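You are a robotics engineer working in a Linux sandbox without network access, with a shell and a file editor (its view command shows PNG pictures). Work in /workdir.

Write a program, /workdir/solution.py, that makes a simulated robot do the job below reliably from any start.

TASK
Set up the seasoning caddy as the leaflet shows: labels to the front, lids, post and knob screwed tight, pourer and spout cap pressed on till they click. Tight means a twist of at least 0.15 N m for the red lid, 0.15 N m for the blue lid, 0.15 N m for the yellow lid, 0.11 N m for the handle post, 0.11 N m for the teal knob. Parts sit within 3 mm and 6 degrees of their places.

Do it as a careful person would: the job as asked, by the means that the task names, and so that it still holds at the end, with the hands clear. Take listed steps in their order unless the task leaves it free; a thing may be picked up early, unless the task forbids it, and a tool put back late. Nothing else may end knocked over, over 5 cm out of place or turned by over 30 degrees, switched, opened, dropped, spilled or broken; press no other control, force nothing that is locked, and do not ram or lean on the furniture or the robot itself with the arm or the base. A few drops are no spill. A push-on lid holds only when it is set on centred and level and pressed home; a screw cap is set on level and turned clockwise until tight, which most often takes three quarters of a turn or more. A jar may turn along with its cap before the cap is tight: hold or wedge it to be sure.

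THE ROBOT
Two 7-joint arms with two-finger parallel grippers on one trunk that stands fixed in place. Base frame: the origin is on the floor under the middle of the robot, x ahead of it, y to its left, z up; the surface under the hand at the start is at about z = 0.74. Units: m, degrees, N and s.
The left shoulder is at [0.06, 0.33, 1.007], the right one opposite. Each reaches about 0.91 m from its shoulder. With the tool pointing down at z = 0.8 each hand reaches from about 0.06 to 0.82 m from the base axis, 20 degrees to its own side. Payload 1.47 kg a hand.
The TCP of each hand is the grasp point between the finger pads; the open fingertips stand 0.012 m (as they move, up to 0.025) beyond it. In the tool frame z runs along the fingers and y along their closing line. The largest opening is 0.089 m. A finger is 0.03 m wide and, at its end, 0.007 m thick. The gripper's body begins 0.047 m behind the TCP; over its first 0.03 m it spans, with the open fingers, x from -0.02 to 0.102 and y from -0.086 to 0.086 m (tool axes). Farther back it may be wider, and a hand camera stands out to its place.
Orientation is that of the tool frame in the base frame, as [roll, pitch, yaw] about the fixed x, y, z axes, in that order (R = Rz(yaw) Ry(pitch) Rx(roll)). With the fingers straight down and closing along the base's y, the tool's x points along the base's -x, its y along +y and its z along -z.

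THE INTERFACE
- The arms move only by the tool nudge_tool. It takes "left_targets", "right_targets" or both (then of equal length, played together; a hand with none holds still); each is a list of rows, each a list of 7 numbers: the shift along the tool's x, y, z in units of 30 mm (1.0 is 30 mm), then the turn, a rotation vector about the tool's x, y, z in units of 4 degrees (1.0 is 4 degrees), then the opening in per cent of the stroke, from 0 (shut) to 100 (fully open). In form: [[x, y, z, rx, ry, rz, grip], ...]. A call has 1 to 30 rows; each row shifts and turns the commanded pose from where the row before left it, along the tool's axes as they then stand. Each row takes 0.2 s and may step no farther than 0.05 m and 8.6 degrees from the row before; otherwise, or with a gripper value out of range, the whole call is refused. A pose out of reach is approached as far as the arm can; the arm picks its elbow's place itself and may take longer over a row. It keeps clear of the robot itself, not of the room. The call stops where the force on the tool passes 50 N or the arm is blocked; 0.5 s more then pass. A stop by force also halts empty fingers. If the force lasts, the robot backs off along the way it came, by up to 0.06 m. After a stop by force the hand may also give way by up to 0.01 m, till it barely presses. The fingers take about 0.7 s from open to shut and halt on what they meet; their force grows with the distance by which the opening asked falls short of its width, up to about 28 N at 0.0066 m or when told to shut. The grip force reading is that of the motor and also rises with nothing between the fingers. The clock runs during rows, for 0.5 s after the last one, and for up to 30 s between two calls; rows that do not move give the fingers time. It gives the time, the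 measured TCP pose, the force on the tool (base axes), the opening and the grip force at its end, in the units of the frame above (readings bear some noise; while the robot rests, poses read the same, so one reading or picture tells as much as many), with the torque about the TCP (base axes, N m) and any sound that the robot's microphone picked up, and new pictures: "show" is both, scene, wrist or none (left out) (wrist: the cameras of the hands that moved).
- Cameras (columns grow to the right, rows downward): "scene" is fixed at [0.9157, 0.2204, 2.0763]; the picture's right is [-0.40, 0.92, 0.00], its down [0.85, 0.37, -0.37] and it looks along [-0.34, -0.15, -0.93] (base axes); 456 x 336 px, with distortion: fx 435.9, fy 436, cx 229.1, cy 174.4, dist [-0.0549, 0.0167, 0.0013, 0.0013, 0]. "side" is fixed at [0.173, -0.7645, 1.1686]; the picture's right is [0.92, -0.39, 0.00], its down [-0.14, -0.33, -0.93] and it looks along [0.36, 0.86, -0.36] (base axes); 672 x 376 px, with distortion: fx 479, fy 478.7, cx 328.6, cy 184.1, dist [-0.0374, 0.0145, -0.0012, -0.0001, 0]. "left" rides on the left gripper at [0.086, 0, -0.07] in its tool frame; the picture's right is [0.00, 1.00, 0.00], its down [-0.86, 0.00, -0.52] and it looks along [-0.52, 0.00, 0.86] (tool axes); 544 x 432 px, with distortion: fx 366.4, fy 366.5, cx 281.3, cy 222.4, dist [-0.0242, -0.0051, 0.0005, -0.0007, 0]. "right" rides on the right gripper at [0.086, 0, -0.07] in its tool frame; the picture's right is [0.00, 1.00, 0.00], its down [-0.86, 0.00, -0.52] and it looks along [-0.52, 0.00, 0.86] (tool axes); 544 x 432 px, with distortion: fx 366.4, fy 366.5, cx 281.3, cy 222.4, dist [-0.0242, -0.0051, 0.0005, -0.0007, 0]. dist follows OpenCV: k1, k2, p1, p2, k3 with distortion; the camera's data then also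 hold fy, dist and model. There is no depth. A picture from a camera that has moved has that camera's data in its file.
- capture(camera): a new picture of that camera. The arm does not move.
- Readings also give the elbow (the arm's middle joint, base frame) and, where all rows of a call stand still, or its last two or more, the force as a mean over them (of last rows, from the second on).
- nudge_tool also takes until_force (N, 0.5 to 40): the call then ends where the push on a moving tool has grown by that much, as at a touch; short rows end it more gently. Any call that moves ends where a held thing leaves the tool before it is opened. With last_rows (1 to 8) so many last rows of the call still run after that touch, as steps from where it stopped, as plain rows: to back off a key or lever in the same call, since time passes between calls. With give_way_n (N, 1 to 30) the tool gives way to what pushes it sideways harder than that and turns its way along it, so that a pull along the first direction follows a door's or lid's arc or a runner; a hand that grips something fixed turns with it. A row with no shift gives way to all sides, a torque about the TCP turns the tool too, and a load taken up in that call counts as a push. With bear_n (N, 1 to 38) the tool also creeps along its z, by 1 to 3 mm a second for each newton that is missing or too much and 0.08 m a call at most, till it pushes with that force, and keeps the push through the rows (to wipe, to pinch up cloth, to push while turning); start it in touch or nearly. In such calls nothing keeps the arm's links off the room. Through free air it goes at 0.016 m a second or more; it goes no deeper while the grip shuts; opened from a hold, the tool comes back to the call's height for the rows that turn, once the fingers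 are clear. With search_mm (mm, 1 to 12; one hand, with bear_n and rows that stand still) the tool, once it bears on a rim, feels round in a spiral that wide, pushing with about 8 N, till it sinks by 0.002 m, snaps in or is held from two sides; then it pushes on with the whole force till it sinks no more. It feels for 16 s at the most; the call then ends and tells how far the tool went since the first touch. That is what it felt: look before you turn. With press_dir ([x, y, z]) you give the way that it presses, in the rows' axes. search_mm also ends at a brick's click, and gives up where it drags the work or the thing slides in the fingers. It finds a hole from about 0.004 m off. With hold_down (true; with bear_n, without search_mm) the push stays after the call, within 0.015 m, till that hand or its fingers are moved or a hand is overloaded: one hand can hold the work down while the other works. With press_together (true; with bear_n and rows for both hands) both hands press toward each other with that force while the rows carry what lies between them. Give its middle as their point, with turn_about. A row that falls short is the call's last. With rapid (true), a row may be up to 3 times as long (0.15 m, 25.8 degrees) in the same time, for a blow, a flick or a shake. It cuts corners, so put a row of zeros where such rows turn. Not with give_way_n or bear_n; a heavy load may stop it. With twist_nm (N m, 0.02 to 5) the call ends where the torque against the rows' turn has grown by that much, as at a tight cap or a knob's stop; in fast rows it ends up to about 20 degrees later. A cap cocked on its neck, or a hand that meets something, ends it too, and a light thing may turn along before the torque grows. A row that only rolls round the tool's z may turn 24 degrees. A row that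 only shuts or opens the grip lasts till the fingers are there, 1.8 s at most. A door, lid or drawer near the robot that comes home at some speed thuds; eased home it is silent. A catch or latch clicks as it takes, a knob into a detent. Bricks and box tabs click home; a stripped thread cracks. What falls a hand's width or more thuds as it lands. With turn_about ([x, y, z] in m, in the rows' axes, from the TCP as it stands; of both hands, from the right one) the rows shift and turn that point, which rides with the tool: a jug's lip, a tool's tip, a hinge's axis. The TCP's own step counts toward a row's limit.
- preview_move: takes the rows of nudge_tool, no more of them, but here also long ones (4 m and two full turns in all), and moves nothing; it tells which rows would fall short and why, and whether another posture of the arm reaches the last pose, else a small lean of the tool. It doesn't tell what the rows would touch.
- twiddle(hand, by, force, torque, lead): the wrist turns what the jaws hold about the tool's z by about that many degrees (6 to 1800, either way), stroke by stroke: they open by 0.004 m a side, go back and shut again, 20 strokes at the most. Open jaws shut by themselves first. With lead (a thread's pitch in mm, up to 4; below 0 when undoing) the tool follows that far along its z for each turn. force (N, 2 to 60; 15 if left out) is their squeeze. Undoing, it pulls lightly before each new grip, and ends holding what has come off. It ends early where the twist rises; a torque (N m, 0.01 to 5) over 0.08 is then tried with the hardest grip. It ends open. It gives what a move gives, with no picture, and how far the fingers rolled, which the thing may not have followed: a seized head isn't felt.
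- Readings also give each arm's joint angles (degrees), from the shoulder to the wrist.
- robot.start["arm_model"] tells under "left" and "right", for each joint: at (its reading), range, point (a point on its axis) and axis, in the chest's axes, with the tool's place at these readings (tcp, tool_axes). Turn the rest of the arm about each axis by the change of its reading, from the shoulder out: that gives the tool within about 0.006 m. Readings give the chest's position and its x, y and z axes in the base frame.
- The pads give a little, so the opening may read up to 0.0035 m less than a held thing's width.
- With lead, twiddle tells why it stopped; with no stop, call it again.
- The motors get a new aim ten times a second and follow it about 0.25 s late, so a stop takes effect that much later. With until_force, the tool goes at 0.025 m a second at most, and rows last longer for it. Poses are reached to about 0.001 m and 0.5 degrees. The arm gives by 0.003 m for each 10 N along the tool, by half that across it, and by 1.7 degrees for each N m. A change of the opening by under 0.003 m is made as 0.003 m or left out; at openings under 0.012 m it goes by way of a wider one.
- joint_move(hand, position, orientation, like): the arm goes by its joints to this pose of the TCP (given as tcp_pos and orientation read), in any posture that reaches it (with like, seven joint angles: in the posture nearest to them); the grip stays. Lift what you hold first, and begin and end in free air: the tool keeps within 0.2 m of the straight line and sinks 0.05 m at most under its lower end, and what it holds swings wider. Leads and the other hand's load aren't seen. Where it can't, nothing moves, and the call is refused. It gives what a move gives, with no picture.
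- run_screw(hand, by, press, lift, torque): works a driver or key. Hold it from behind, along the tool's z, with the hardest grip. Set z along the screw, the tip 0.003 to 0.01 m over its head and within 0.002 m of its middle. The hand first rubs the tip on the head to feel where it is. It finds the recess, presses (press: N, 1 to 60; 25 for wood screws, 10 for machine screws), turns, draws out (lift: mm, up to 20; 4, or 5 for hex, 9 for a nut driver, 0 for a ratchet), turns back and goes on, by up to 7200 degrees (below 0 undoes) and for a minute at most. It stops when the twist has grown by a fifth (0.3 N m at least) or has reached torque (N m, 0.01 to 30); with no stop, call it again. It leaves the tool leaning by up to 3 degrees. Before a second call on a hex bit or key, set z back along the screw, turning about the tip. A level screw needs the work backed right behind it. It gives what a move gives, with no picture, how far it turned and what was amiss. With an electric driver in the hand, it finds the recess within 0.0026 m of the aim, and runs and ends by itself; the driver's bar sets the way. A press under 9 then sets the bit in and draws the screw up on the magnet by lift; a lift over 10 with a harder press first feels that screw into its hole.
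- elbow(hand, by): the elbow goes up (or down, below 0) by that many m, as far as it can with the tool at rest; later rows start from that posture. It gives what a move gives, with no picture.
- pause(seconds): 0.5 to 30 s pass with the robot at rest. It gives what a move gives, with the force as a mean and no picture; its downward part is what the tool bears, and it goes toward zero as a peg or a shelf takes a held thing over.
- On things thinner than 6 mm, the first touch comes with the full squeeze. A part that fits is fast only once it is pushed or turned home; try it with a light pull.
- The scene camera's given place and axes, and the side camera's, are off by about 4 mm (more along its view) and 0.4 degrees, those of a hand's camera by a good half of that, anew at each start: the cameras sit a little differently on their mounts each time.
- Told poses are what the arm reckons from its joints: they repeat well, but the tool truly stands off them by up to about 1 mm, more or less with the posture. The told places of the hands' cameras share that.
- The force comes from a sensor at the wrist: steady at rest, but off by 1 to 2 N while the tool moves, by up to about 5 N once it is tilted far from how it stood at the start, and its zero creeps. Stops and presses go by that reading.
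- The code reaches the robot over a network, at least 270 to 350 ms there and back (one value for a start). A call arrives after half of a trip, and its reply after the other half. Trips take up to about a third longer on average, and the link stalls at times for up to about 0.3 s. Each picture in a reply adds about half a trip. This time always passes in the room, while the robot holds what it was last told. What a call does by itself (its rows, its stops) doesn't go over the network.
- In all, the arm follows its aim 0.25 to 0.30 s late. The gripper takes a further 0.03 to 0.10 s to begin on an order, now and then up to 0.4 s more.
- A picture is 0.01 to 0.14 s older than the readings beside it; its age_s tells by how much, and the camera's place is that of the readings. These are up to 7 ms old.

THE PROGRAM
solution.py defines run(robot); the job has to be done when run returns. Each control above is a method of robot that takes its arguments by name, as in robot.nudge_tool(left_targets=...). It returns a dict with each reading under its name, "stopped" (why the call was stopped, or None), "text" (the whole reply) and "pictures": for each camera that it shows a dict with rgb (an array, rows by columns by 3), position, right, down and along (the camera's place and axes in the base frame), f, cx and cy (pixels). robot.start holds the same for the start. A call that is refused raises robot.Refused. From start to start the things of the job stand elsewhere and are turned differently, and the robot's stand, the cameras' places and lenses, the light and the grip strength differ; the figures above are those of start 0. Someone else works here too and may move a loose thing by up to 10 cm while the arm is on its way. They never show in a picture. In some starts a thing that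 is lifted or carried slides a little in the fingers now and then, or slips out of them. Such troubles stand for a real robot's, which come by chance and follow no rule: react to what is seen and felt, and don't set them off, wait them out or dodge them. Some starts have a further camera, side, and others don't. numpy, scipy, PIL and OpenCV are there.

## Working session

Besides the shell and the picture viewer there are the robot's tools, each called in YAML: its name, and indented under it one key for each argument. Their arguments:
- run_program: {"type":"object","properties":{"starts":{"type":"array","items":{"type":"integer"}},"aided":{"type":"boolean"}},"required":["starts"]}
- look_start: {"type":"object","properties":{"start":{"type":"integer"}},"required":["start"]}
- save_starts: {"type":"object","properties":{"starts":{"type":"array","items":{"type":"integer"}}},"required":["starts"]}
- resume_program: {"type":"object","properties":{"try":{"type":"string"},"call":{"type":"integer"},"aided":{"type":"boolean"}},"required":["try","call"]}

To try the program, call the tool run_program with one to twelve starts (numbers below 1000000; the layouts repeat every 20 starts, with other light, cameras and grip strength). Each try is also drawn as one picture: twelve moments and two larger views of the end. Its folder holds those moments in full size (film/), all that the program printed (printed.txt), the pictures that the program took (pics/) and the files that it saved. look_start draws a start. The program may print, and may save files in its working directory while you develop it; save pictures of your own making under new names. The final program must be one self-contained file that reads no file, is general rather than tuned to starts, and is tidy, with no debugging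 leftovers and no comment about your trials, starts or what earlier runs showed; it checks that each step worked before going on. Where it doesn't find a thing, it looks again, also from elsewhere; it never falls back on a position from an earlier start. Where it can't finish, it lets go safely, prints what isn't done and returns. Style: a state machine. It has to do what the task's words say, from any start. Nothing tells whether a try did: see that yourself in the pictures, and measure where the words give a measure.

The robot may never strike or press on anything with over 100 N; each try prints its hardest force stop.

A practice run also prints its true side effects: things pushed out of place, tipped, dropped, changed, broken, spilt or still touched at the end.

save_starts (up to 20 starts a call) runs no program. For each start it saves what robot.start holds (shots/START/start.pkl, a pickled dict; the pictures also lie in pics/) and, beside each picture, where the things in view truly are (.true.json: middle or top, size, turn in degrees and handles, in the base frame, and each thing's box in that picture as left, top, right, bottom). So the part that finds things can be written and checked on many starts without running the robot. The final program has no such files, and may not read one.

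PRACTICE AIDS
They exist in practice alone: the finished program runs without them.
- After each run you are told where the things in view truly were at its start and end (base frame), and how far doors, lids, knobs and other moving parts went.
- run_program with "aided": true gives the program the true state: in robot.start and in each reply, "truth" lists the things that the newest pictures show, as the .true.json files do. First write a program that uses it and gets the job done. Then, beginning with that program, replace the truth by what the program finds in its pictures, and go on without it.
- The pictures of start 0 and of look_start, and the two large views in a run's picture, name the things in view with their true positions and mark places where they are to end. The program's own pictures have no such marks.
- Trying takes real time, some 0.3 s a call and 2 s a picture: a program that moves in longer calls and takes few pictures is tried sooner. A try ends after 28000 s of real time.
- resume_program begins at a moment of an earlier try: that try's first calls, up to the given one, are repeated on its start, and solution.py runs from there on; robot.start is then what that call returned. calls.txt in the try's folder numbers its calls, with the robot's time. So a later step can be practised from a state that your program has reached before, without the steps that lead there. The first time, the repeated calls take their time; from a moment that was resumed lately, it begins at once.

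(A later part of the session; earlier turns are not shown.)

```bash
cd /workdir
for s in 124 114 118; do echo == $s; n=$(grep -n "Done: knob" runs/033_start$s/log.txt | cut -d: -f1); tail -n +$n runs/033_start$s/log.txt | grep -v "refit caddy" | sed -E 's/stopped in row ([0-9]+) \((left|right) hand\): the force on the tool changed by as muc./touch row \1/; s/  +/ /g' | cut -c1-130 | head -34; done
```

```text
== 124
 507 1335 PRINT Done: knob on the post.
 507 1335 choose left
 507 1335 inspect spoon left
 514 1348 MISS [-0.8 -0.3 1.1]
 516 1350 plan spoon left
 516 1350 approach spoon left tilt 10 yaw -24 q [56. 58. -2. 41. -4. 73. 32.]
 526 1371 refit spoon 0.77 shown 0.13 moved [ 0.4 -0.6] err [-0.6 -0.2 -0.2] tilt 0.0/0.0 dyaw 0.7
 526 1371 refit spoon 0.78 shown 0.13 moved [ 0. -0.] err [-0.5 -0.2 -0.2] tilt 0.0/0.0 dyaw 0.7
 528 1376 nudge_tool {'until_force': 4.0} [] z 0.8598 op 0.0451 F [ 0. -0. -0.] Mz 0.03
 528 1376 grasp spoon left
 532 1382 hold off 2.6 x -9.0 z 115.2 err [-1.5 0.6 0. ] tilt 1.5/0.0 dyaw 0.7
 532 1382 carry spoon left
 535 1395 MISS [-0.7 -0.7 1.1]
 536 1396 seat spoon left tilt 11 yaw -179 q [ 9. 49. 18. 48. -9. 95. -156.]
 537 1397 hold off 7.8 x -15.7 z 113.5 err [ 4. -1.6 0.7] tilt 4.2/1.0 dyaw 0.4
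 537 1397 choose spoon left
 537 1397 carry spoon left
 540 1403 seat spoon left tilt 16 yaw -148 q [ 13. 49. 2. 47. 8. 96. -134.]
 541 1404 hold off 12.3 x -25.8 z 120.3 err [10.4 4.4 -9.6] tilt 1.0/5.0 dyaw 0.7
 541 1404 choose spoon left
 541 1404 carry spoon left
 544 1409 seat spoon left tilt 16 yaw -148 q [ 14. 49. 2. 47. 9. 97. -133.]
 545 1410 hold off 0.0 x -25.8 z 120.3 err [10.6 4.9 -9.2] tilt 0.3/6.0 dyaw 0.7
 547 1417 nudge_tool {'until_force': 5} [] z 0.8905 op 0.0276 F [-1. -1. -0.] Mz 0.01
 547 1417 MISS [-1. -0.3 0.8]
 547 1417 settle spoon left
 549 1420 check spoon left
 554 1428 PRINT Trouble in 'check': the spoon isn't on the caddy
 554 1428 recover spoon left
 555 1430 choose spoon left
 555 1430 search spoon left
 567 1449 choose spoon left
 567 1449 inspect spoon left
 570 1459 MISS [-1.1 0. -1.1]
== 114
 518 1395 PRINT Done: knob on the post.
 518 1395 choose right
 518 1395 inspect spoon right
 523 1407 plan spoon right
 523 1407 approach spoon right tilt 0 yaw -164 q [-23. -30. 26. 152. 15. 57. 155.]
 527 1419 refit spoon 0.66 shown 0.14 moved [-0.1 -0.3] err [-0.8 -1.2 -0.2] tilt 0.0/0.0 dyaw -0.8
 529 1423 refit spoon 0.58 shown 0.17 moved [-0.2 0.2] err [-1. -1. -0.2] tilt 0.0/0.0 dyaw -0.8
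 529 1423 refit spoon 0.58 shown 0.17 moved [-0. -0.] err [-1. -1. -0.2] tilt 0.0/0.0 dyaw -0.8
 531 1428 nudge_tool {'until_force': 4.0} [] z 0.8596 op 0.0460 F [ 0. 0. -1.] Mz -0.02
 531 1428 grasp spoon right
 535 1434 hold off 0.0 x 1.3 z 114.8 err [-1.4 -0.2 -0.5] tilt 0.6/1.0 dyaw -0.8
 535 1434 carry spoon right
 538 1446 seat spoon right tilt 1 yaw 166 q [ 40. 13. 2. 104. -1. 63. -123.]
 539 1447 hold off 1.2 x 1.6 z 114.8 err [-0.8 -0.7 0. ] tilt 0.7/0.0 dyaw -8.8
 541 1454 nudge_tool {'until_force': 5} stopped in row 24 (right hand): the force on the tool changed by as mu [] z 0.8842 op 0.02
 541 1454 settle spoon right
 543 1457 check spoon right
 548 1466 PRINT The spoon sits the wrong way, so it is taken out again.
 548 1466 choose spoon right
 548 1466 inspect spoon right
 548 1466 plan spoon right
 548 1466 approach spoon left tilt 10 yaw 175 q [ 28. 1. 12. 123. -8. 48. -140.]
 556 1481 refit spoon 0.65 shown 0.16 moved [ 0.4 -0. ] err [-0.1 -0. -0.2] tilt 0.0/0.0 dyaw -0.8
 558 1484 refit spoon 0.60 shown 0.18 moved [-0.1 0.4] err [-0.2 0.3 -0.2] tilt 0.0/0.0 dyaw -0.8
 558 1484 refit spoon 0.60 shown 0.18 moved [ 0. -0.] err [-0.2 0.3 -0.2] tilt 0.0/0.0 dyaw -0.8
 560 1489 nudge_tool {'until_force': 4.0} [] z 0.8866 op 0.0452 F [ 1. 1. -1.] Mz -0.04
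 560 1489 grasp spoon left
 564 1495 hold off 0.7 x 17.8 z 115.4 err [-0.1 -0.4 0.4] tilt 0.4/0.0 dyaw -0.8
 564 1495 carry spoon left
 567 1502 seat spoon left tilt 10 yaw 166 q [ 32. 1. 7. 123. -5. 48. -152.]
 568 1503 hold off 0.1 x 17.8 z 115.4 err [-0.1 0.1 -0.4] tilt 0.3/0.0 dyaw -1.2
 570 1510 nudge_tool {'until_force': 5} touch row 24[] z 0.8869 op 0.0276 F [ 1. 1. -1.] Mz -0.03
 570 1510 settle spoon left
 572 1514 check spoon left
== 118
 536 1420 PRINT Done: knob on the post.
 536 1420 choose left
 536 1420 inspect spoon left
 543 1433 plan spoon left
 543 1433 approach spoon right tilt 10 yaw 172 q [ 16. -36. 1. 160. -5. 47. -151.]
 547 1440 refit spoon 0.66 shown 0.16 moved [ 0.9 -0. ] err [ 0.1 -0.2 -0.2] tilt 0.0/0.0 dyaw -0.4
 549 1444 refit spoon 0.64 shown 0.20 moved [-0. 0.3] err [ 0. 0.1 -0.2] tilt 0.0/0.0 dyaw -0.4
 549 1444 refit spoon 0.64 shown 0.20 moved [-0. -0.] err [ 0. 0.1 -0.2] tilt 0.0/0.0 dyaw -0.4
 551 1449 nudge_tool {'until_force': 4.0} [] z 0.8611 op 0.0453 F [ 1. -1. -0.] Mz 0.01
 551 1449 grasp spoon right
 555 1455 hold off 0.3 x 17.8 z 114.8 err [-0.1 0. -0. ] tilt 0.3/0.0 dyaw -0.4
 555 1455 carry spoon right
 558 1461 seat spoon right tilt 10 yaw -161 q [ 47. 41. -1. 65. -4. 65. -151.]
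 559 1462 hold off 0.3 x 18.0 z 114.8 err [-0.5 -0. 0.5] tilt 0.1/0.0 dyaw -0.5
 561 1470 nudge_tool {'until_force': 5} stopped in row 24 (right hand): the force on the tool changed by as mu [] z 0.8867 op 0.02
 561 1470 settle spoon right
 563 1473 check spoon right
 572 1491 PRINT The spoon sits the wrong way, so it is taken out again.
 572 1491 choose spoon right
 572 1491 inspect spoon right
 572 1491 plan spoon right
 572 1491 approach spoon left tilt 10 yaw -161 q [ 14. 6. 7. 116. -9. 50. -134.]
 576 1498 refit spoon 0.63 shown 0.16 moved [0.1 0.9] err [ 1. 0.9 -0.2] tilt 0.0/3.0 dyaw 0.2
 578 1502 refit spoon 0.59 shown 0.18 moved [-0.2 0. ] err [ 0.8 0.9 -0.2] tilt 0.0/3.0 dyaw 0.2
 578 1502 refit spoon 0.61 shown 0.18 moved [0.2 0.3] err [ 1. 1.2 -0.2] tilt 0.0/3.0 dyaw 0.2
 580 1507 nudge_tool {'until_force': 4.0} [] z 0.8851 op 0.0456 F [-0. -0. -0.] Mz 0.00
 580 1507 MISS [-1.1 0.3 -1.1]
 580 1507 grasp spoon left
 584 1513 hold off 4.6 x 21.5 z 114.5 err [-0.4 0.7 0.3] tilt 2.6/3.0 dyaw 0.2
 584 1513 carry spoon left
 587 1520 seat spoon left tilt 13 yaw -162 q [ 14. 4. 8. 119. -12. 48. -132.]
 588 1521 hold off 0.1 x 21.5 z 114.5 err [-0.2 0.3 -0.1] tilt 0.1/0.0 dyaw 0.6
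 590 1528 nudge_tool {'until_force': 5} [] z 0.8864 op 0.0276 F [-0. 0. 4.] Mz 0.01
 590 1528 MISS [ 1.2 -0.1 3. ]
```

```bash
cd /workdir; ls; ls dev; wc -l dev/p*.py; cat build.sh
```

```text
__pycache__
build.sh
data
dev
pics
runs
shots
solution.py
start0
tab.py
base0.py
bowlset.py
cadfit.py
cands.py
data.py
dims.py
dims2.py
drops.py
dropset.py
ed.py
ex.py
fingers.py
geo.py
holds.py
hook.py
kin0.py
labelset.py
lg.sh
lib.py
mkdata.py
mont.py
p1_kin.py
p2_shapes.py
p3_kinds.py
p4_vision.py
p5_scene.py
p6_plan.py
p7_body.py
p8_steps.py
p9_job.py
seats.py
show.py
slides.py
sph.py
survey0.py
t1.py
t2.py
t3.py
t4.py
tbowl.py
tcap.py
tdrop.py
tfind.py
tplan.py
truth.py
tsift.py
tslide.py
tspoon.py
tswap.py
vl.py
x1.py
   159 dev/p1_kin.py
   177 dev/p2_shapes.py
   108 dev/p3_kinds.py
   321 dev/p4_vision.py
   396 dev/p5_scene.py
   320 dev/p6_plan.py
   246 dev/p7_body.py
    26 dev/p8_steps.py
   533 dev/p9_job.py
  2286 total
#!/bin/bash
# build.sh            -> final program ; build.sh dev [STOPKIND] [snapfile] -> with the debugging hook
cd /workdir; cat dev/p[0-9]_*.py > solution.py
if [ "$1" = dev ]; then python3 - "$2" "$3" >> solution.py <<'P'
import sys,pickle,base64,zlib,os
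stop,snap=sys.argv[1:3]
print('\nSTOP=%r'%(stop if stop!='-' else ''))
print('DROPP=%r'%os.environ.get('DROP','0'));print('ONLY=%r'%os.environ.get('ONLY',''));print('FALL=%r'%os.environ.get('FALL',''))
if snap:
    d=os.path.dirname(snap);n=d.split('start')[-1]
    import glob
    st=pickle.load(open(sorted(glob.glob('/workdir/runs/*_start%s/start.pkl'%n))[-1],'rb'))
    print('SNAP=%r'%base64.b64encode(zlib.compress(pickle.dumps((pickle.load(open(snap,'rb')),st)))).decode())
else: print('SNAP=None')
P
cat dev/hook.py >> solution.py; fi
python3 -m py_compile solution.py && wc -l solution.py
```

```bash
cd /workdir; cat dev/p5_scene.py
```

```text
# The scores above which a thing counts as seen beyond doubt and as seen, and below which it counts as gone.
CLEAR, SURE, UNSURE = 0.55, 0.28, 0.2
# The contrast above which a label's bars are more than a reflection in the glass.
LABELLED = 0.19
# The gap between the table's edge and the wall, and the height of the block in which the spoon stands.
SKIRTING, SPOON_BLOCK = 0.011, 0.03


def sight(kind, T, views, others, free):
    """Fits a kind to the pictures near a pose. Gives the pose, and how well they bear it out, from 0 to 1."""
    shape = SHAPES[kind]
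    T, support = fit(lambda at: outlines(shape, at, views, others), T, free)
    for view in views if kind == "sifter" else ():
        eye, ring = inward(T, view.eye), outward(T, SIFTER_HOLES)
        if np.linalg.norm(eye) < 0.25 and unit(eye)[2] > 0.6:
            centred, found = find_holes(T, view)
            if found < view.shows(ring, shape, T, others).sum() / 2 - 0.5:
                return T, 0.0
            if found > 2.2:
                T, support = centred, 1.0
    return T, math.sqrt(support * agreement(shape, T, views, others)[0])


def find_holes(T, view):
    """Centres a sifter on the dark holes that a view shows in its top. Gives its pose and about how many they are."""
    cell, steps = 0.0004, np.arange(-50, 51)
    points = outward(T, np.stack(np.broadcast_arrays(cell * steps[:, None], cell * steps, SIFTER_HOLES[0, 2]), -1))
    shade = np.log(sample(view.image, view.project(points)).mean(axis=-1) + 8)
    spots = cv2.blur(np.minimum(cv2.morphologyEx(shade, cv2.MORPH_BLACKHAT, np.ones((15, 15))), 1), (5, 5))
    rings = np.rint(SIFTER_HOLES @ turn(UP, np.arange(0.0, 45.0, 3.0)) / cell).astype(int)
    counts = np.max([sum(spots[32 + i:69 + i, 32 + j:69 + j] for i, j, _ in ring) for ring in rings], axis=0)
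    best = np.unravel_index(counts.argmax(), counts.shape)
    return T @ pose([*(np.array(best) - 18) * cell, 0]), counts.max()


def table_round(thing, views, others):
    """The share of the ground round a thing that looks like the table."""
    outline = outward(thing.pose, thing.shape.wire[::7]) * [1, 1, 0] + TABLE * UP
    away = unit((outline - thing.middle) * [1, 1, 0])
    return colour_map("table", np.vstack([outline + 0.015 * away, outline + 0.04 * away]), views, others).mean()


def sightings(kind, leans, views, others, low, high, count):
    """The things of a kind that the pictures may show between two corners, each with a score."""
    turns = {**dict.fromkeys(POCKETS, (0, 30, 60)), "spoon": (0, 180)}.get(kind, (0,))
    for lean in leans:
        free = on_table(0.007, 3 if kind == "caddy" else 17 * (kind in PERIODS or lean % 180 > 0))
        for likely, T in likely_places(kind, resting(kind, lean), views, others, low, high, count):
            T, score = max((sight(kind, T @ standing([0, 0, 0], yaw), views, others, free)
                            for yaw in (turns if lean == 0 else (0,))), key=lambda found: found[1])
            thing = Thing(kind, T)
            score *= min(1, table_round(thing, views, others) / 0.3)
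            if kind == "sifter" and lean == 0:
                score *= min(1, max([0] + [find_holes(T, view)[1] for view in views if view.shows(
                    outward(T, SIFTER_HOLES), thing.shape, T, others).sum() > 4]) / 3) ** 3
            if kind in CONTENTS and lean == 0:
                read_mouth(thing, views, others)
                score *= 1.1 * math.exp(-contents_misfit(thing, kind) / 30)
            yield (likely * score ** 2) ** (1 / 3), thing


def read_mouth(shaker, views, others):
    """Notes what tint shows in a shaker's mouth."""
    points = outward(shaker.pose, 0.008 * heading(np.arange(0.0, 360.0, 30.0)) + 0.0858 * UP)
    for view in views:
        weight = view.shows(points, shaker.shape, shaker.pose, others) * unit(view.eye - points)[:, 2] ** 4
        shaker.mouth += np.r_[weight @ sample(view.tint, view.project(points)), weight.sum()]


def contents_misfit(shaker, kind):
    """How far a shaker is from being of this kind, by what shows in its mouth and by its label's colour."""
    label = shaker.label_hue @ unit(COLOURS[POCKETS[kind][1]][:2])
    return np.sum(((shaker.mouth[:3] / shaker.mouth[3] - CONTENTS[kind]) / [0.03, 0.03, 0.1]) ** 2) - 100 * label


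def name_shakers(shakers, kinds):
    """Gives these shakers those of the kinds that suit them best, taken together."""
    names = min(itertools.permutations(kinds, len(shakers)), key=lambda order: sum(
        map(contents_misfit, shakers, order)))
    for shaker, kind in zip(shakers, names):
        shaker.kind, shaker.shape = kind, SHAPES[kind]


def side_of(bottle, number):
    """The middle of where a label would be on one of a bottle's sides, with y into the bottle."""
    return bottle.pose @ standing([0, 0, 0], 90 * number) @ pose([0, -0.0229, 0.043])


def read_label(bottle, views, others):
    """Notes on which of a bottle's sides the two coloured bars of its label show, and in what hue."""
    across, up = np.meshgrid(np.linspace(-0.011, 0.011, 6), np.linspace(-0.016, 0.016, 17))
    kinds = CONTENTS if bottle.kind in CONTENTS else [bottle.kind]
    shades = np.array([[*unit(COLOURS[POCKETS[kind][1]][:2]), -0.4] for kind in kinds]).T
    for number, view in itertools.product(range(4), views):
        side = side_of(bottle, number)
        points = outward(side, np.stack([across, 0 * up, up], -1))
        facing = -unit(inward(side, view.eye))[1]
        if facing > 0.2 and view.shows(points.reshape(-1, 3), bottle.shape, bottle.pose, others).mean() > 0.95:
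            tint = sample(view.tint, view.project(points)).mean(axis=1)
            rows = tint @ shades
            bars = np.max(np.minimum(rows[:5].max(axis=0), rows[-5:].max(axis=0)) - rows[5:-5].min(axis=0))
            if bars > max(LABELLED, bottle.bars.max()):
                bottle.label_hue = max(tint[:, :2], key=np.linalg.norm)
            bottle.bars[number] = max(bottle.bars[number], bars)
            bottle.sights[number] = max(bottle.sights[number], facing)


def label_sides(bottle):
    """The numbers of the sides that may still bear the label, the likeliest first."""
    sides = sorted(range(4), key=lambda side: 0.3 * min(bottle.sights[side], 0.5) - bottle.bars[side])
    if bottle.bars[sides[0]] > max(LABELLED, 1.5 * bottle.bars[sides[1:]].max()):
        return sides[:1]
    return [side for side in sides if bottle.sights[side] < 0.43 or bottle.bars[side] > LABELLED] or sides


def sight_bowl(spoon, view):
    """Finds the teal D that a standing spoon's bowl shows from straight above. Gives its pose, or None."""
    steps = np.arange(-0.028, 0.028, 0.00025)
    points = np.stack(np.broadcast_arrays(steps[:, None], steps, 0.1), -1)
    teal = sample(view.image, view.project(outward(spoon.pose, points))) @ [-1, 1, 0]
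    patches = ndimage.label(teal > 0.5 * np.percentile(teal, 97))[0]
    if not patches.any():
        return None
    bowl = patches == np.bincount(patches[patches > 0]).argmax()

    def overlap(T):
        across, deep = np.moveaxis((inward(T, points)[..., :2] + [0, 0.0057]) / [0.0136, 0.0118], -1, 0)
        shown = (deep > 0) & (np.hypot(across, deep) < 1)
        return np.sum(shown & bowl) / np.sum(shown | bowl)

    middle, spread = points[bowl].mean(axis=0) * [1, 1, 0], np.cov(points[bowl].T, bias=True)
    yaw = math.degrees(math.atan2(2 * spread[0, 1], spread[0, 0] - spread[1, 1])) / 2
    T = max((standing(middle, yaw + by) @ pose([0, 0.0007, 0]) for by in (0, 180)), key=overlap)
    return spoon.pose @ T if overlap(T) > 0.72 else None


def sight_slide(thing, edges, view, others):
    """A held thing's pose, by where its imprinted edges show now. It has moved only if that is clearly so."""
    def outline_at(T):
        seen = view.shows(outward(T, edges[0]), thing.shape, T, others, 0.003)
        if not seen.any():
            return []
        outline = Outline(view, T, edges[0][seen], edges[1][seen])
        outline.length *= np.minimum(0.2 + 1.5 * np.abs(unit(outline.push)[:, 2]), 1)
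        return [outline]

    axis = view.tool[:3, 1]
    slides = np.array([[*UP, 0, 0, 0], [*np.cross(axis, UP), 0, 0, 0],
                       [*np.cross(axis, (thing.pose - view.tool)[:3, 3]), *axis]])
    best, support = thing.pose, fit(outline_at, thing.pose, slides * np.array([[0.0003], [0.0003], [0.002]]))[1]
    for drops, free in (((-0.01, 0.003, 0.016, 0.029), (0.008, 0.0005, 0.005)), ((0.0,), (0.016, 0.008, 0.2))):
        T, better = max((fit(outline_at, raised(thing.pose, -drop), slides * np.array(free)[:, None])
                         for drop in drops), key=lambda found: found[1])
        if better > max(0.38, 1.2 * support + 0.05):
            best, support = T, better
    return best


def sight_swing(spoon, view, others):
    """The pose of a held spoon, which can swing about where it is gripped, by where its teal handle ends."""
    T = spoon.pose
    toward = unit(inward(T, view.eye) * [1, 1, 0])
    heights, across = np.arange(0.05, -0.03, -0.0005)[:, None, None], np.linspace(-0.018, 0.018, 73)[:, None]
    points = outward(T, 0.0049 * toward + heights * UP + across * np.cross(UP, toward))
    teal = sample(view.tint, view.project(points))[..., 0] < -0.18
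    end = np.argmax(teal.sum(axis=1) < 4)
    if end < 40 or not view.shows(points[end - 10:end + 5, 36], spoon.shape, T, others, 0.005).all():
        return T
    near, far = (points[rows][teal[rows]].mean(axis=0) for rows in (slice(0, 20), slice(end - 20, end - 5)))
    line = far + np.arange(0.0, 0.03, 0.0002)[:, None] * unit(far - near)
    falls = ndimage.gaussian_filter1d(sample(view.image, view.project(line)) @ [1, -1, 0], 6, order=1)
    first = np.argmax(falls > 0.55 * falls.max())
    ray = unit(line[first + falls[first:first + 15].argmax()] - view.eye)
    pivot, tip = outward(T, spoon.grip.height * UP), outward(T, 0.0049 * toward)
    along = ray @ (pivot - view.eye)
    depth = along + math.sqrt(max(along ** 2 + np.sum((tip - pivot) ** 2) - np.sum((view.eye - pivot) ** 2), 0))
    swing = Rotation.align_vectors([view.eye + depth * ray - pivot], [tip - pivot])[0].as_matrix()
    return pose(pivot, swing) @ pose(-pivot) @ T


def is_end_for_end(thing, view):
    """Whether a thing's bore, which is darker than the rim round it, shows at the other end than was thought."""
    sees_top = inward(thing.pose, view.eye)[2] > 0
    ends = (thing.shape.high[2] * sees_top + np.linspace(-0.004, 0.004, 9))[:, None, None] * UP
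    inside, outside, darkness = BORES[thing.kind]
    rings = (outward(thing.pose, radius * heading(np.arange(0.0, 360.0, 15.0)) + ends) for radius in (inside, outside))
    bore, rim = (sample(view.image, view.project(ring)).mean(axis=-1) + 2 for ring in rings)
    return np.any(np.median(bore, axis=1) < darkness * np.percentile(rim, 25, axis=1)) == sees_top


def first_step(places, tint, size, otherwise):
    """The first of these places, one for each row of a map, at which the tint changes all along the row."""
    change = ndimage.uniform_filter1d(tint[3:] - tint[:-3], 15, axis=1)
    steps = np.median(np.linalg.norm(change, axis=2), axis=1)
    first = np.argmax(steps > size)
    return places[first + steps[first:first + 5].argmax():][1:3].mean() if steps[first] > size else otherwise


class Scene:
    """What is known of the table: its front edge, the wall, the job's things and the relief of all else."""

    CELL = 0.01
    AXES = np.arange(0.1, 0.95, CELL), np.arange(-0.65, 0.75, CELL), TABLE + np.arange(CELL / 2, 0.28, CELL)
    VOXELS = np.stack(np.meshgrid(*AXES, indexing="ij"), -1)

    def __init__(self):
        """Until it has been seen, the wall is taken to be near, and the table full of things as tall as the post."""
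        self.front, self.wall = self.AXES[0][0], 0.485
        self.things, self.decoys, self.lost, self.doubts = [], [], [], []
        # The kinds of which one may have toppled.
        self.unsettled = set()
        self.fill(0.16)

    def fill(self, height):
        self.relief = np.full(self.VOXELS.shape[:2], round(height / self.CELL))
        self.carve([])

    def of(self, kind):
        return [thing for thing in self.things if thing.kind == kind]

    def without(self, *things):
        return [thing for thing in self.things + self.decoys if thing not in things]

    def leans(self, kind):
        """The leans at which a kind is to be expected. The cap may lie on its side from the outset."""
        return LEANS[kind][:None if kind in self.unsettled else 1 + (kind == "cap")]

    def top_of(self, thing):
        """The uppermost of the things that are mounted on a thing's axis."""
        return next((self.top_of(rider) for rider in self.things if rider.base is thing and thing.base), thing)

    def hides(self, eye, point, margin, *but):
        """Whether one of the things, but for these, comes within a margin of the line from an eye to a point."""
        return any(prism.hides(inward(thing.pose, eye), inward(thing.pose, point[None]), margin)[0]
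                   for thing in self.without(*but) for prism in thing.shape.solids)

    def missing(self):
        wanted = collections.Counter(list(SHAPES) + ["sifter"] * (len(CONTENTS) - 1))
        return list((wanted - collections.Counter(thing.kind for thing in self.things)).elements())

    def move(self, thing, T):
        """Gives a thing a new pose, and takes along what is mounted on it."""
        for rider in self.things:
            if rider.base is thing:
                self.move(rider, T @ np.linalg.solve(thing.pose, rider.pose))
        thing.pose = T

    def lose(self, thing):
        """Notes that a thing isn't where it was. What fails to be it twice in one place is something else."""
        self.lost.append(thing)
        if thing.kind != "caddy":
            self.things.remove(thing)
            thing.base = None
            known = any(other.kind == thing.kind and other.overlaps(thing) for other in self.doubts)
            (self.decoys if known else self.doubts).append(thing)

    def refit(self, thing, views, shift=0.006):
        """Corrects the place of a thing and of all on its axis, if the views bear it out. Gives their score."""
        degrees = 2 if thing.kind == "caddy" else 12 * (thing.kind in POCKETS or thing.lies)
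        T, score = sight(thing.kind, thing.pose, views, self.without(thing), on_table(shift, degrees))
        if score < CLEAR and thing.base is None:
            far, far_score = sight(thing.kind, thing.pose, views, self.without(thing), on_table(0.016, 1.5 * degrees))
            T, score = (far, far_score) if far_score > score + 0.1 else (T, score)
        lowest = thing
        while lowest.base and lowest.base.base:
            lowest = lowest.base
        if score > SURE:
            self.move(lowest, T @ np.linalg.solve(thing.pose, lowest.pose))
        return score

    def reorient(self, thing, views, leans):
        """Finds the way in which a thing rests, by trying these leans against close views. Gives their score."""
        kind, spot, others = thing.kind, outward(thing.pose, thing.shape.core) * [1, 1, 0], self.without(thing)

        def best_of(guesses):
            return max((sight(kind, T, views, others, on_table(0.016, 17 * (kind in PERIODS or abs(T[2, 2]) < 0.9)))
                        for T in guesses), key=lambda found: found[1])

        by_colour = sightings(kind, leans, views, others, spot[:2] - 0.07, spot[:2] + 0.07, 3)
        T, score = best_of([seen.pose for _, seen in by_colour] + [thing.pose] * thing.lies + [
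            standing(spot, yaw) @ resting(kind, lean) for lean in leans
            for yaw in range(0, 360 if lean % 180 else PERIODS.get(kind, 1), 30)])
        if abs(T[2, 2]) < 0.1 and kind != "spoon":
            T, score = best_of([T, Thing(kind, T).flipped()])
        score *= not self.is_mirage(Thing(kind, T))
        if score > UNSURE:
            thing.pose = T
            thing.bars[:] = thing.sights[:] = 0
        return score

    def is_gone(self, thing, views, least):
        """Corrects a thing's place. Tells whether the views show that much of where it should be, and don't bear it out."""
        return self.refit(thing, views) < UNSURE and agreement(
            thing.shape, thing.pose, views, self.without(thing))[1] > least

    def verify(self, views, held=None):
        """Brings the loose things that these views show up to date, and loses those that aren't there."""
        loose = [thing for thing in self.things if thing.base is None and thing is not held]
        for thing in loose:
            shown = agreement(thing.shape, thing.pose, views, self.without(thing))[1]
            score = self.refit(thing, views) if shown > 0.12 else SURE
            if score < UNSURE and shown > 0.2:
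                self.lose(thing)
            elif score > SURE and thing.kind in POCKETS:
                read_label(thing, views, self.without(thing))
                read_mouth(thing, views, self.without(thing))
        shakers = [thing for thing in loose if thing.kind in CONTENTS and thing in self.things]
        name_shakers(shakers, [thing.kind for thing in shakers])

    def measure_table(self, views):
        """Finds the table's front edge, and its left one, along which the wall stands."""
        xs, ys = np.arange(0.15, 0.75, 0.002), np.arange(-0.3, 0.7, 0.002)
        points = np.stack(np.broadcast_arrays(xs[:, None], ys, TABLE), -1)
        total, count = 0.0, 1e-6
        for view in views:
            at, seen = view.plainly_shows(points, [])
            total, count = total + seen[..., None] * view.tint[at], count + seen[..., None]
        top = total / count
        self.front = first_step(xs[xs < 0.45][::-1], top[xs < 0.45][::-1, ys < 0.4], 0.22, self.front)
        left = top[xs > self.front][:, ys > 0.38].swapaxes(0, 1)
        self.wall = first_step(ys[ys > 0.38], left, 0.09, self.wall - SKIRTING) + SKIRTING

    def carve(self, views):
        """Lowers the relief to where these views see the table, or one of the job's things, through it."""
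        for view in views:
            standing_there = np.arange(self.VOXELS.shape[2]) < self.relief[..., None]
            points = self.VOXELS[standing_there]
            at, inside = view.pixels(points)
            patches = ndimage.label(cv2.medianBlur(view.likeness("table"), 5) > 0.4)[0]
            table = (patches[at] > 0) & (np.bincount(patches.ravel())[patches[at]] > 0.03 * patches.size)
            depth = view.depths(self.things)[at]
            standing_there[standing_there] = ~(inside & np.where(
                np.isfinite(depth), np.linalg.norm(points - view.eye, axis=1) < depth, table))
            self.relief = np.cumprod(standing_there, axis=2).sum(axis=2)
        for thing in self.things:
            apart = thing.shape.distance(inward(thing.pose, self.VOXELS[:, :, 0]))
            self.relief[apart < 0.01] = 0
            if thing.kind == "spoon":
                self.relief[apart < 0.05] = np.minimum(self.relief[apart < 0.05], round(SPOON_BLOCK / self.CELL))
        height = self.relief * np.outer(self.AXES[0] > self.front + 0.01, self.AXES[1] < self.wall - 2 * SKIRTING)
        # Small patches are shadows. What else stands out is either low or leans back, as the leaflet does.
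        patches = ndimage.label(height, np.ones((3, 3)))[0]
        height[np.bincount(patches.ravel())[patches] < 14] = 0
        self.fixtures = np.isin(patches, patches[height > 20])
        for i in range(1, len(height)):
            height[i] = np.minimum(height[i], np.maximum(height[i - 1] + 2, 7))
        empty = np.arange(self.VOXELS.shape[2] + 10) >= height[..., None]
        self.room = (ndimage.distance_transform_edt(empty) - 0.5) * self.CELL

    def is_mirage(self, thing):
        """Whether a thing that has fallen seems to lie where something tall stands, as the leaflet's pictures do."""
        cell = (thing.middle - self.VOXELS[0, 0, 0])[:2, None] / self.CELL
        return thing.kind in self.unsettled and ndimage.map_coordinates(self.fixtures, cell, order=0, cval=1)[0]

    def relief_gap(self, points):
        cells = (points - self.VOXELS[0, 0, 0]) / self.CELL
        return ndimage.map_coordinates(self.room, np.moveaxis(cells, -1, 0), order=1, mode="nearest")

    def gap(self, shape, T, others, within, walled=True):
        """The distance from a placed shape to the relief, these things and the wall, or `within` if larger."""
        points = outward(T, shape.wire)
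        gap = min(within, self.relief_gap(points).min(), self.wall - points[:, 1].max() if walled else within)
        for thing in others:
            gap = shape.gap(T, thing.shape, thing.pose, gap)
        return gap

    def find(self, views, low=(-1, -1), high=(1, 1)):
        """Looks for the missing things between two corners of the table."""
        low, high = np.maximum(low, [self.front - 0.01, -0.5]), np.minimum(high, [0.8, self.wall - 0.02])
        missing, found = self.missing(), []
        shakers = [kind for kind in CONTENTS if kind in missing]
        for needed in (0.4, 0.36, 0.2):
            sought = ["caddy"] if "caddy" in missing and needed == 0.4 else missing
            spare = [kind for kind in shakers if kind in missing]
            pool = [sighting for kind in sorted(set(sought)) for sighting in sightings(
                kind, self.leans(kind), views, self.without(), low, high, sought.count(kind) + 2)]
            for score, thing in sorted(pool, key=lambda sighting: -sighting[0]):
                wanted = thing.kind if thing.kind in missing or thing.kind not in spare else next(
                    (kind for kind in spare if kind in missing), None)
                if score > needed and wanted in missing and not (
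                        self.is_mirage(thing) or any(map(thing.overlaps, self.without()))):
                    missing.remove(wanted)
                    thing.inspected &= wanted not in self.unsettled and score > SURE
                    found.append(thing)
                    self.things.append(thing)
        name_shakers([thing for thing in found if thing.kind in CONTENTS], shakers)

    def follow_caddy(self, caddy, views):
        """Looks for a caddy that has been moved, with all that is on it."""
        others = [thing for thing in self.without(caddy) if thing.base is None]
        near = sightings("caddy", (0,), views, others, caddy.middle[:2] - 0.13, caddy.middle[:2] + 0.13, 3)
        score, seen = max(near, key=lambda sighting: sighting[0], default=(0, None))
        if score > UNSURE:
            self.move(caddy, seen.pose)
```

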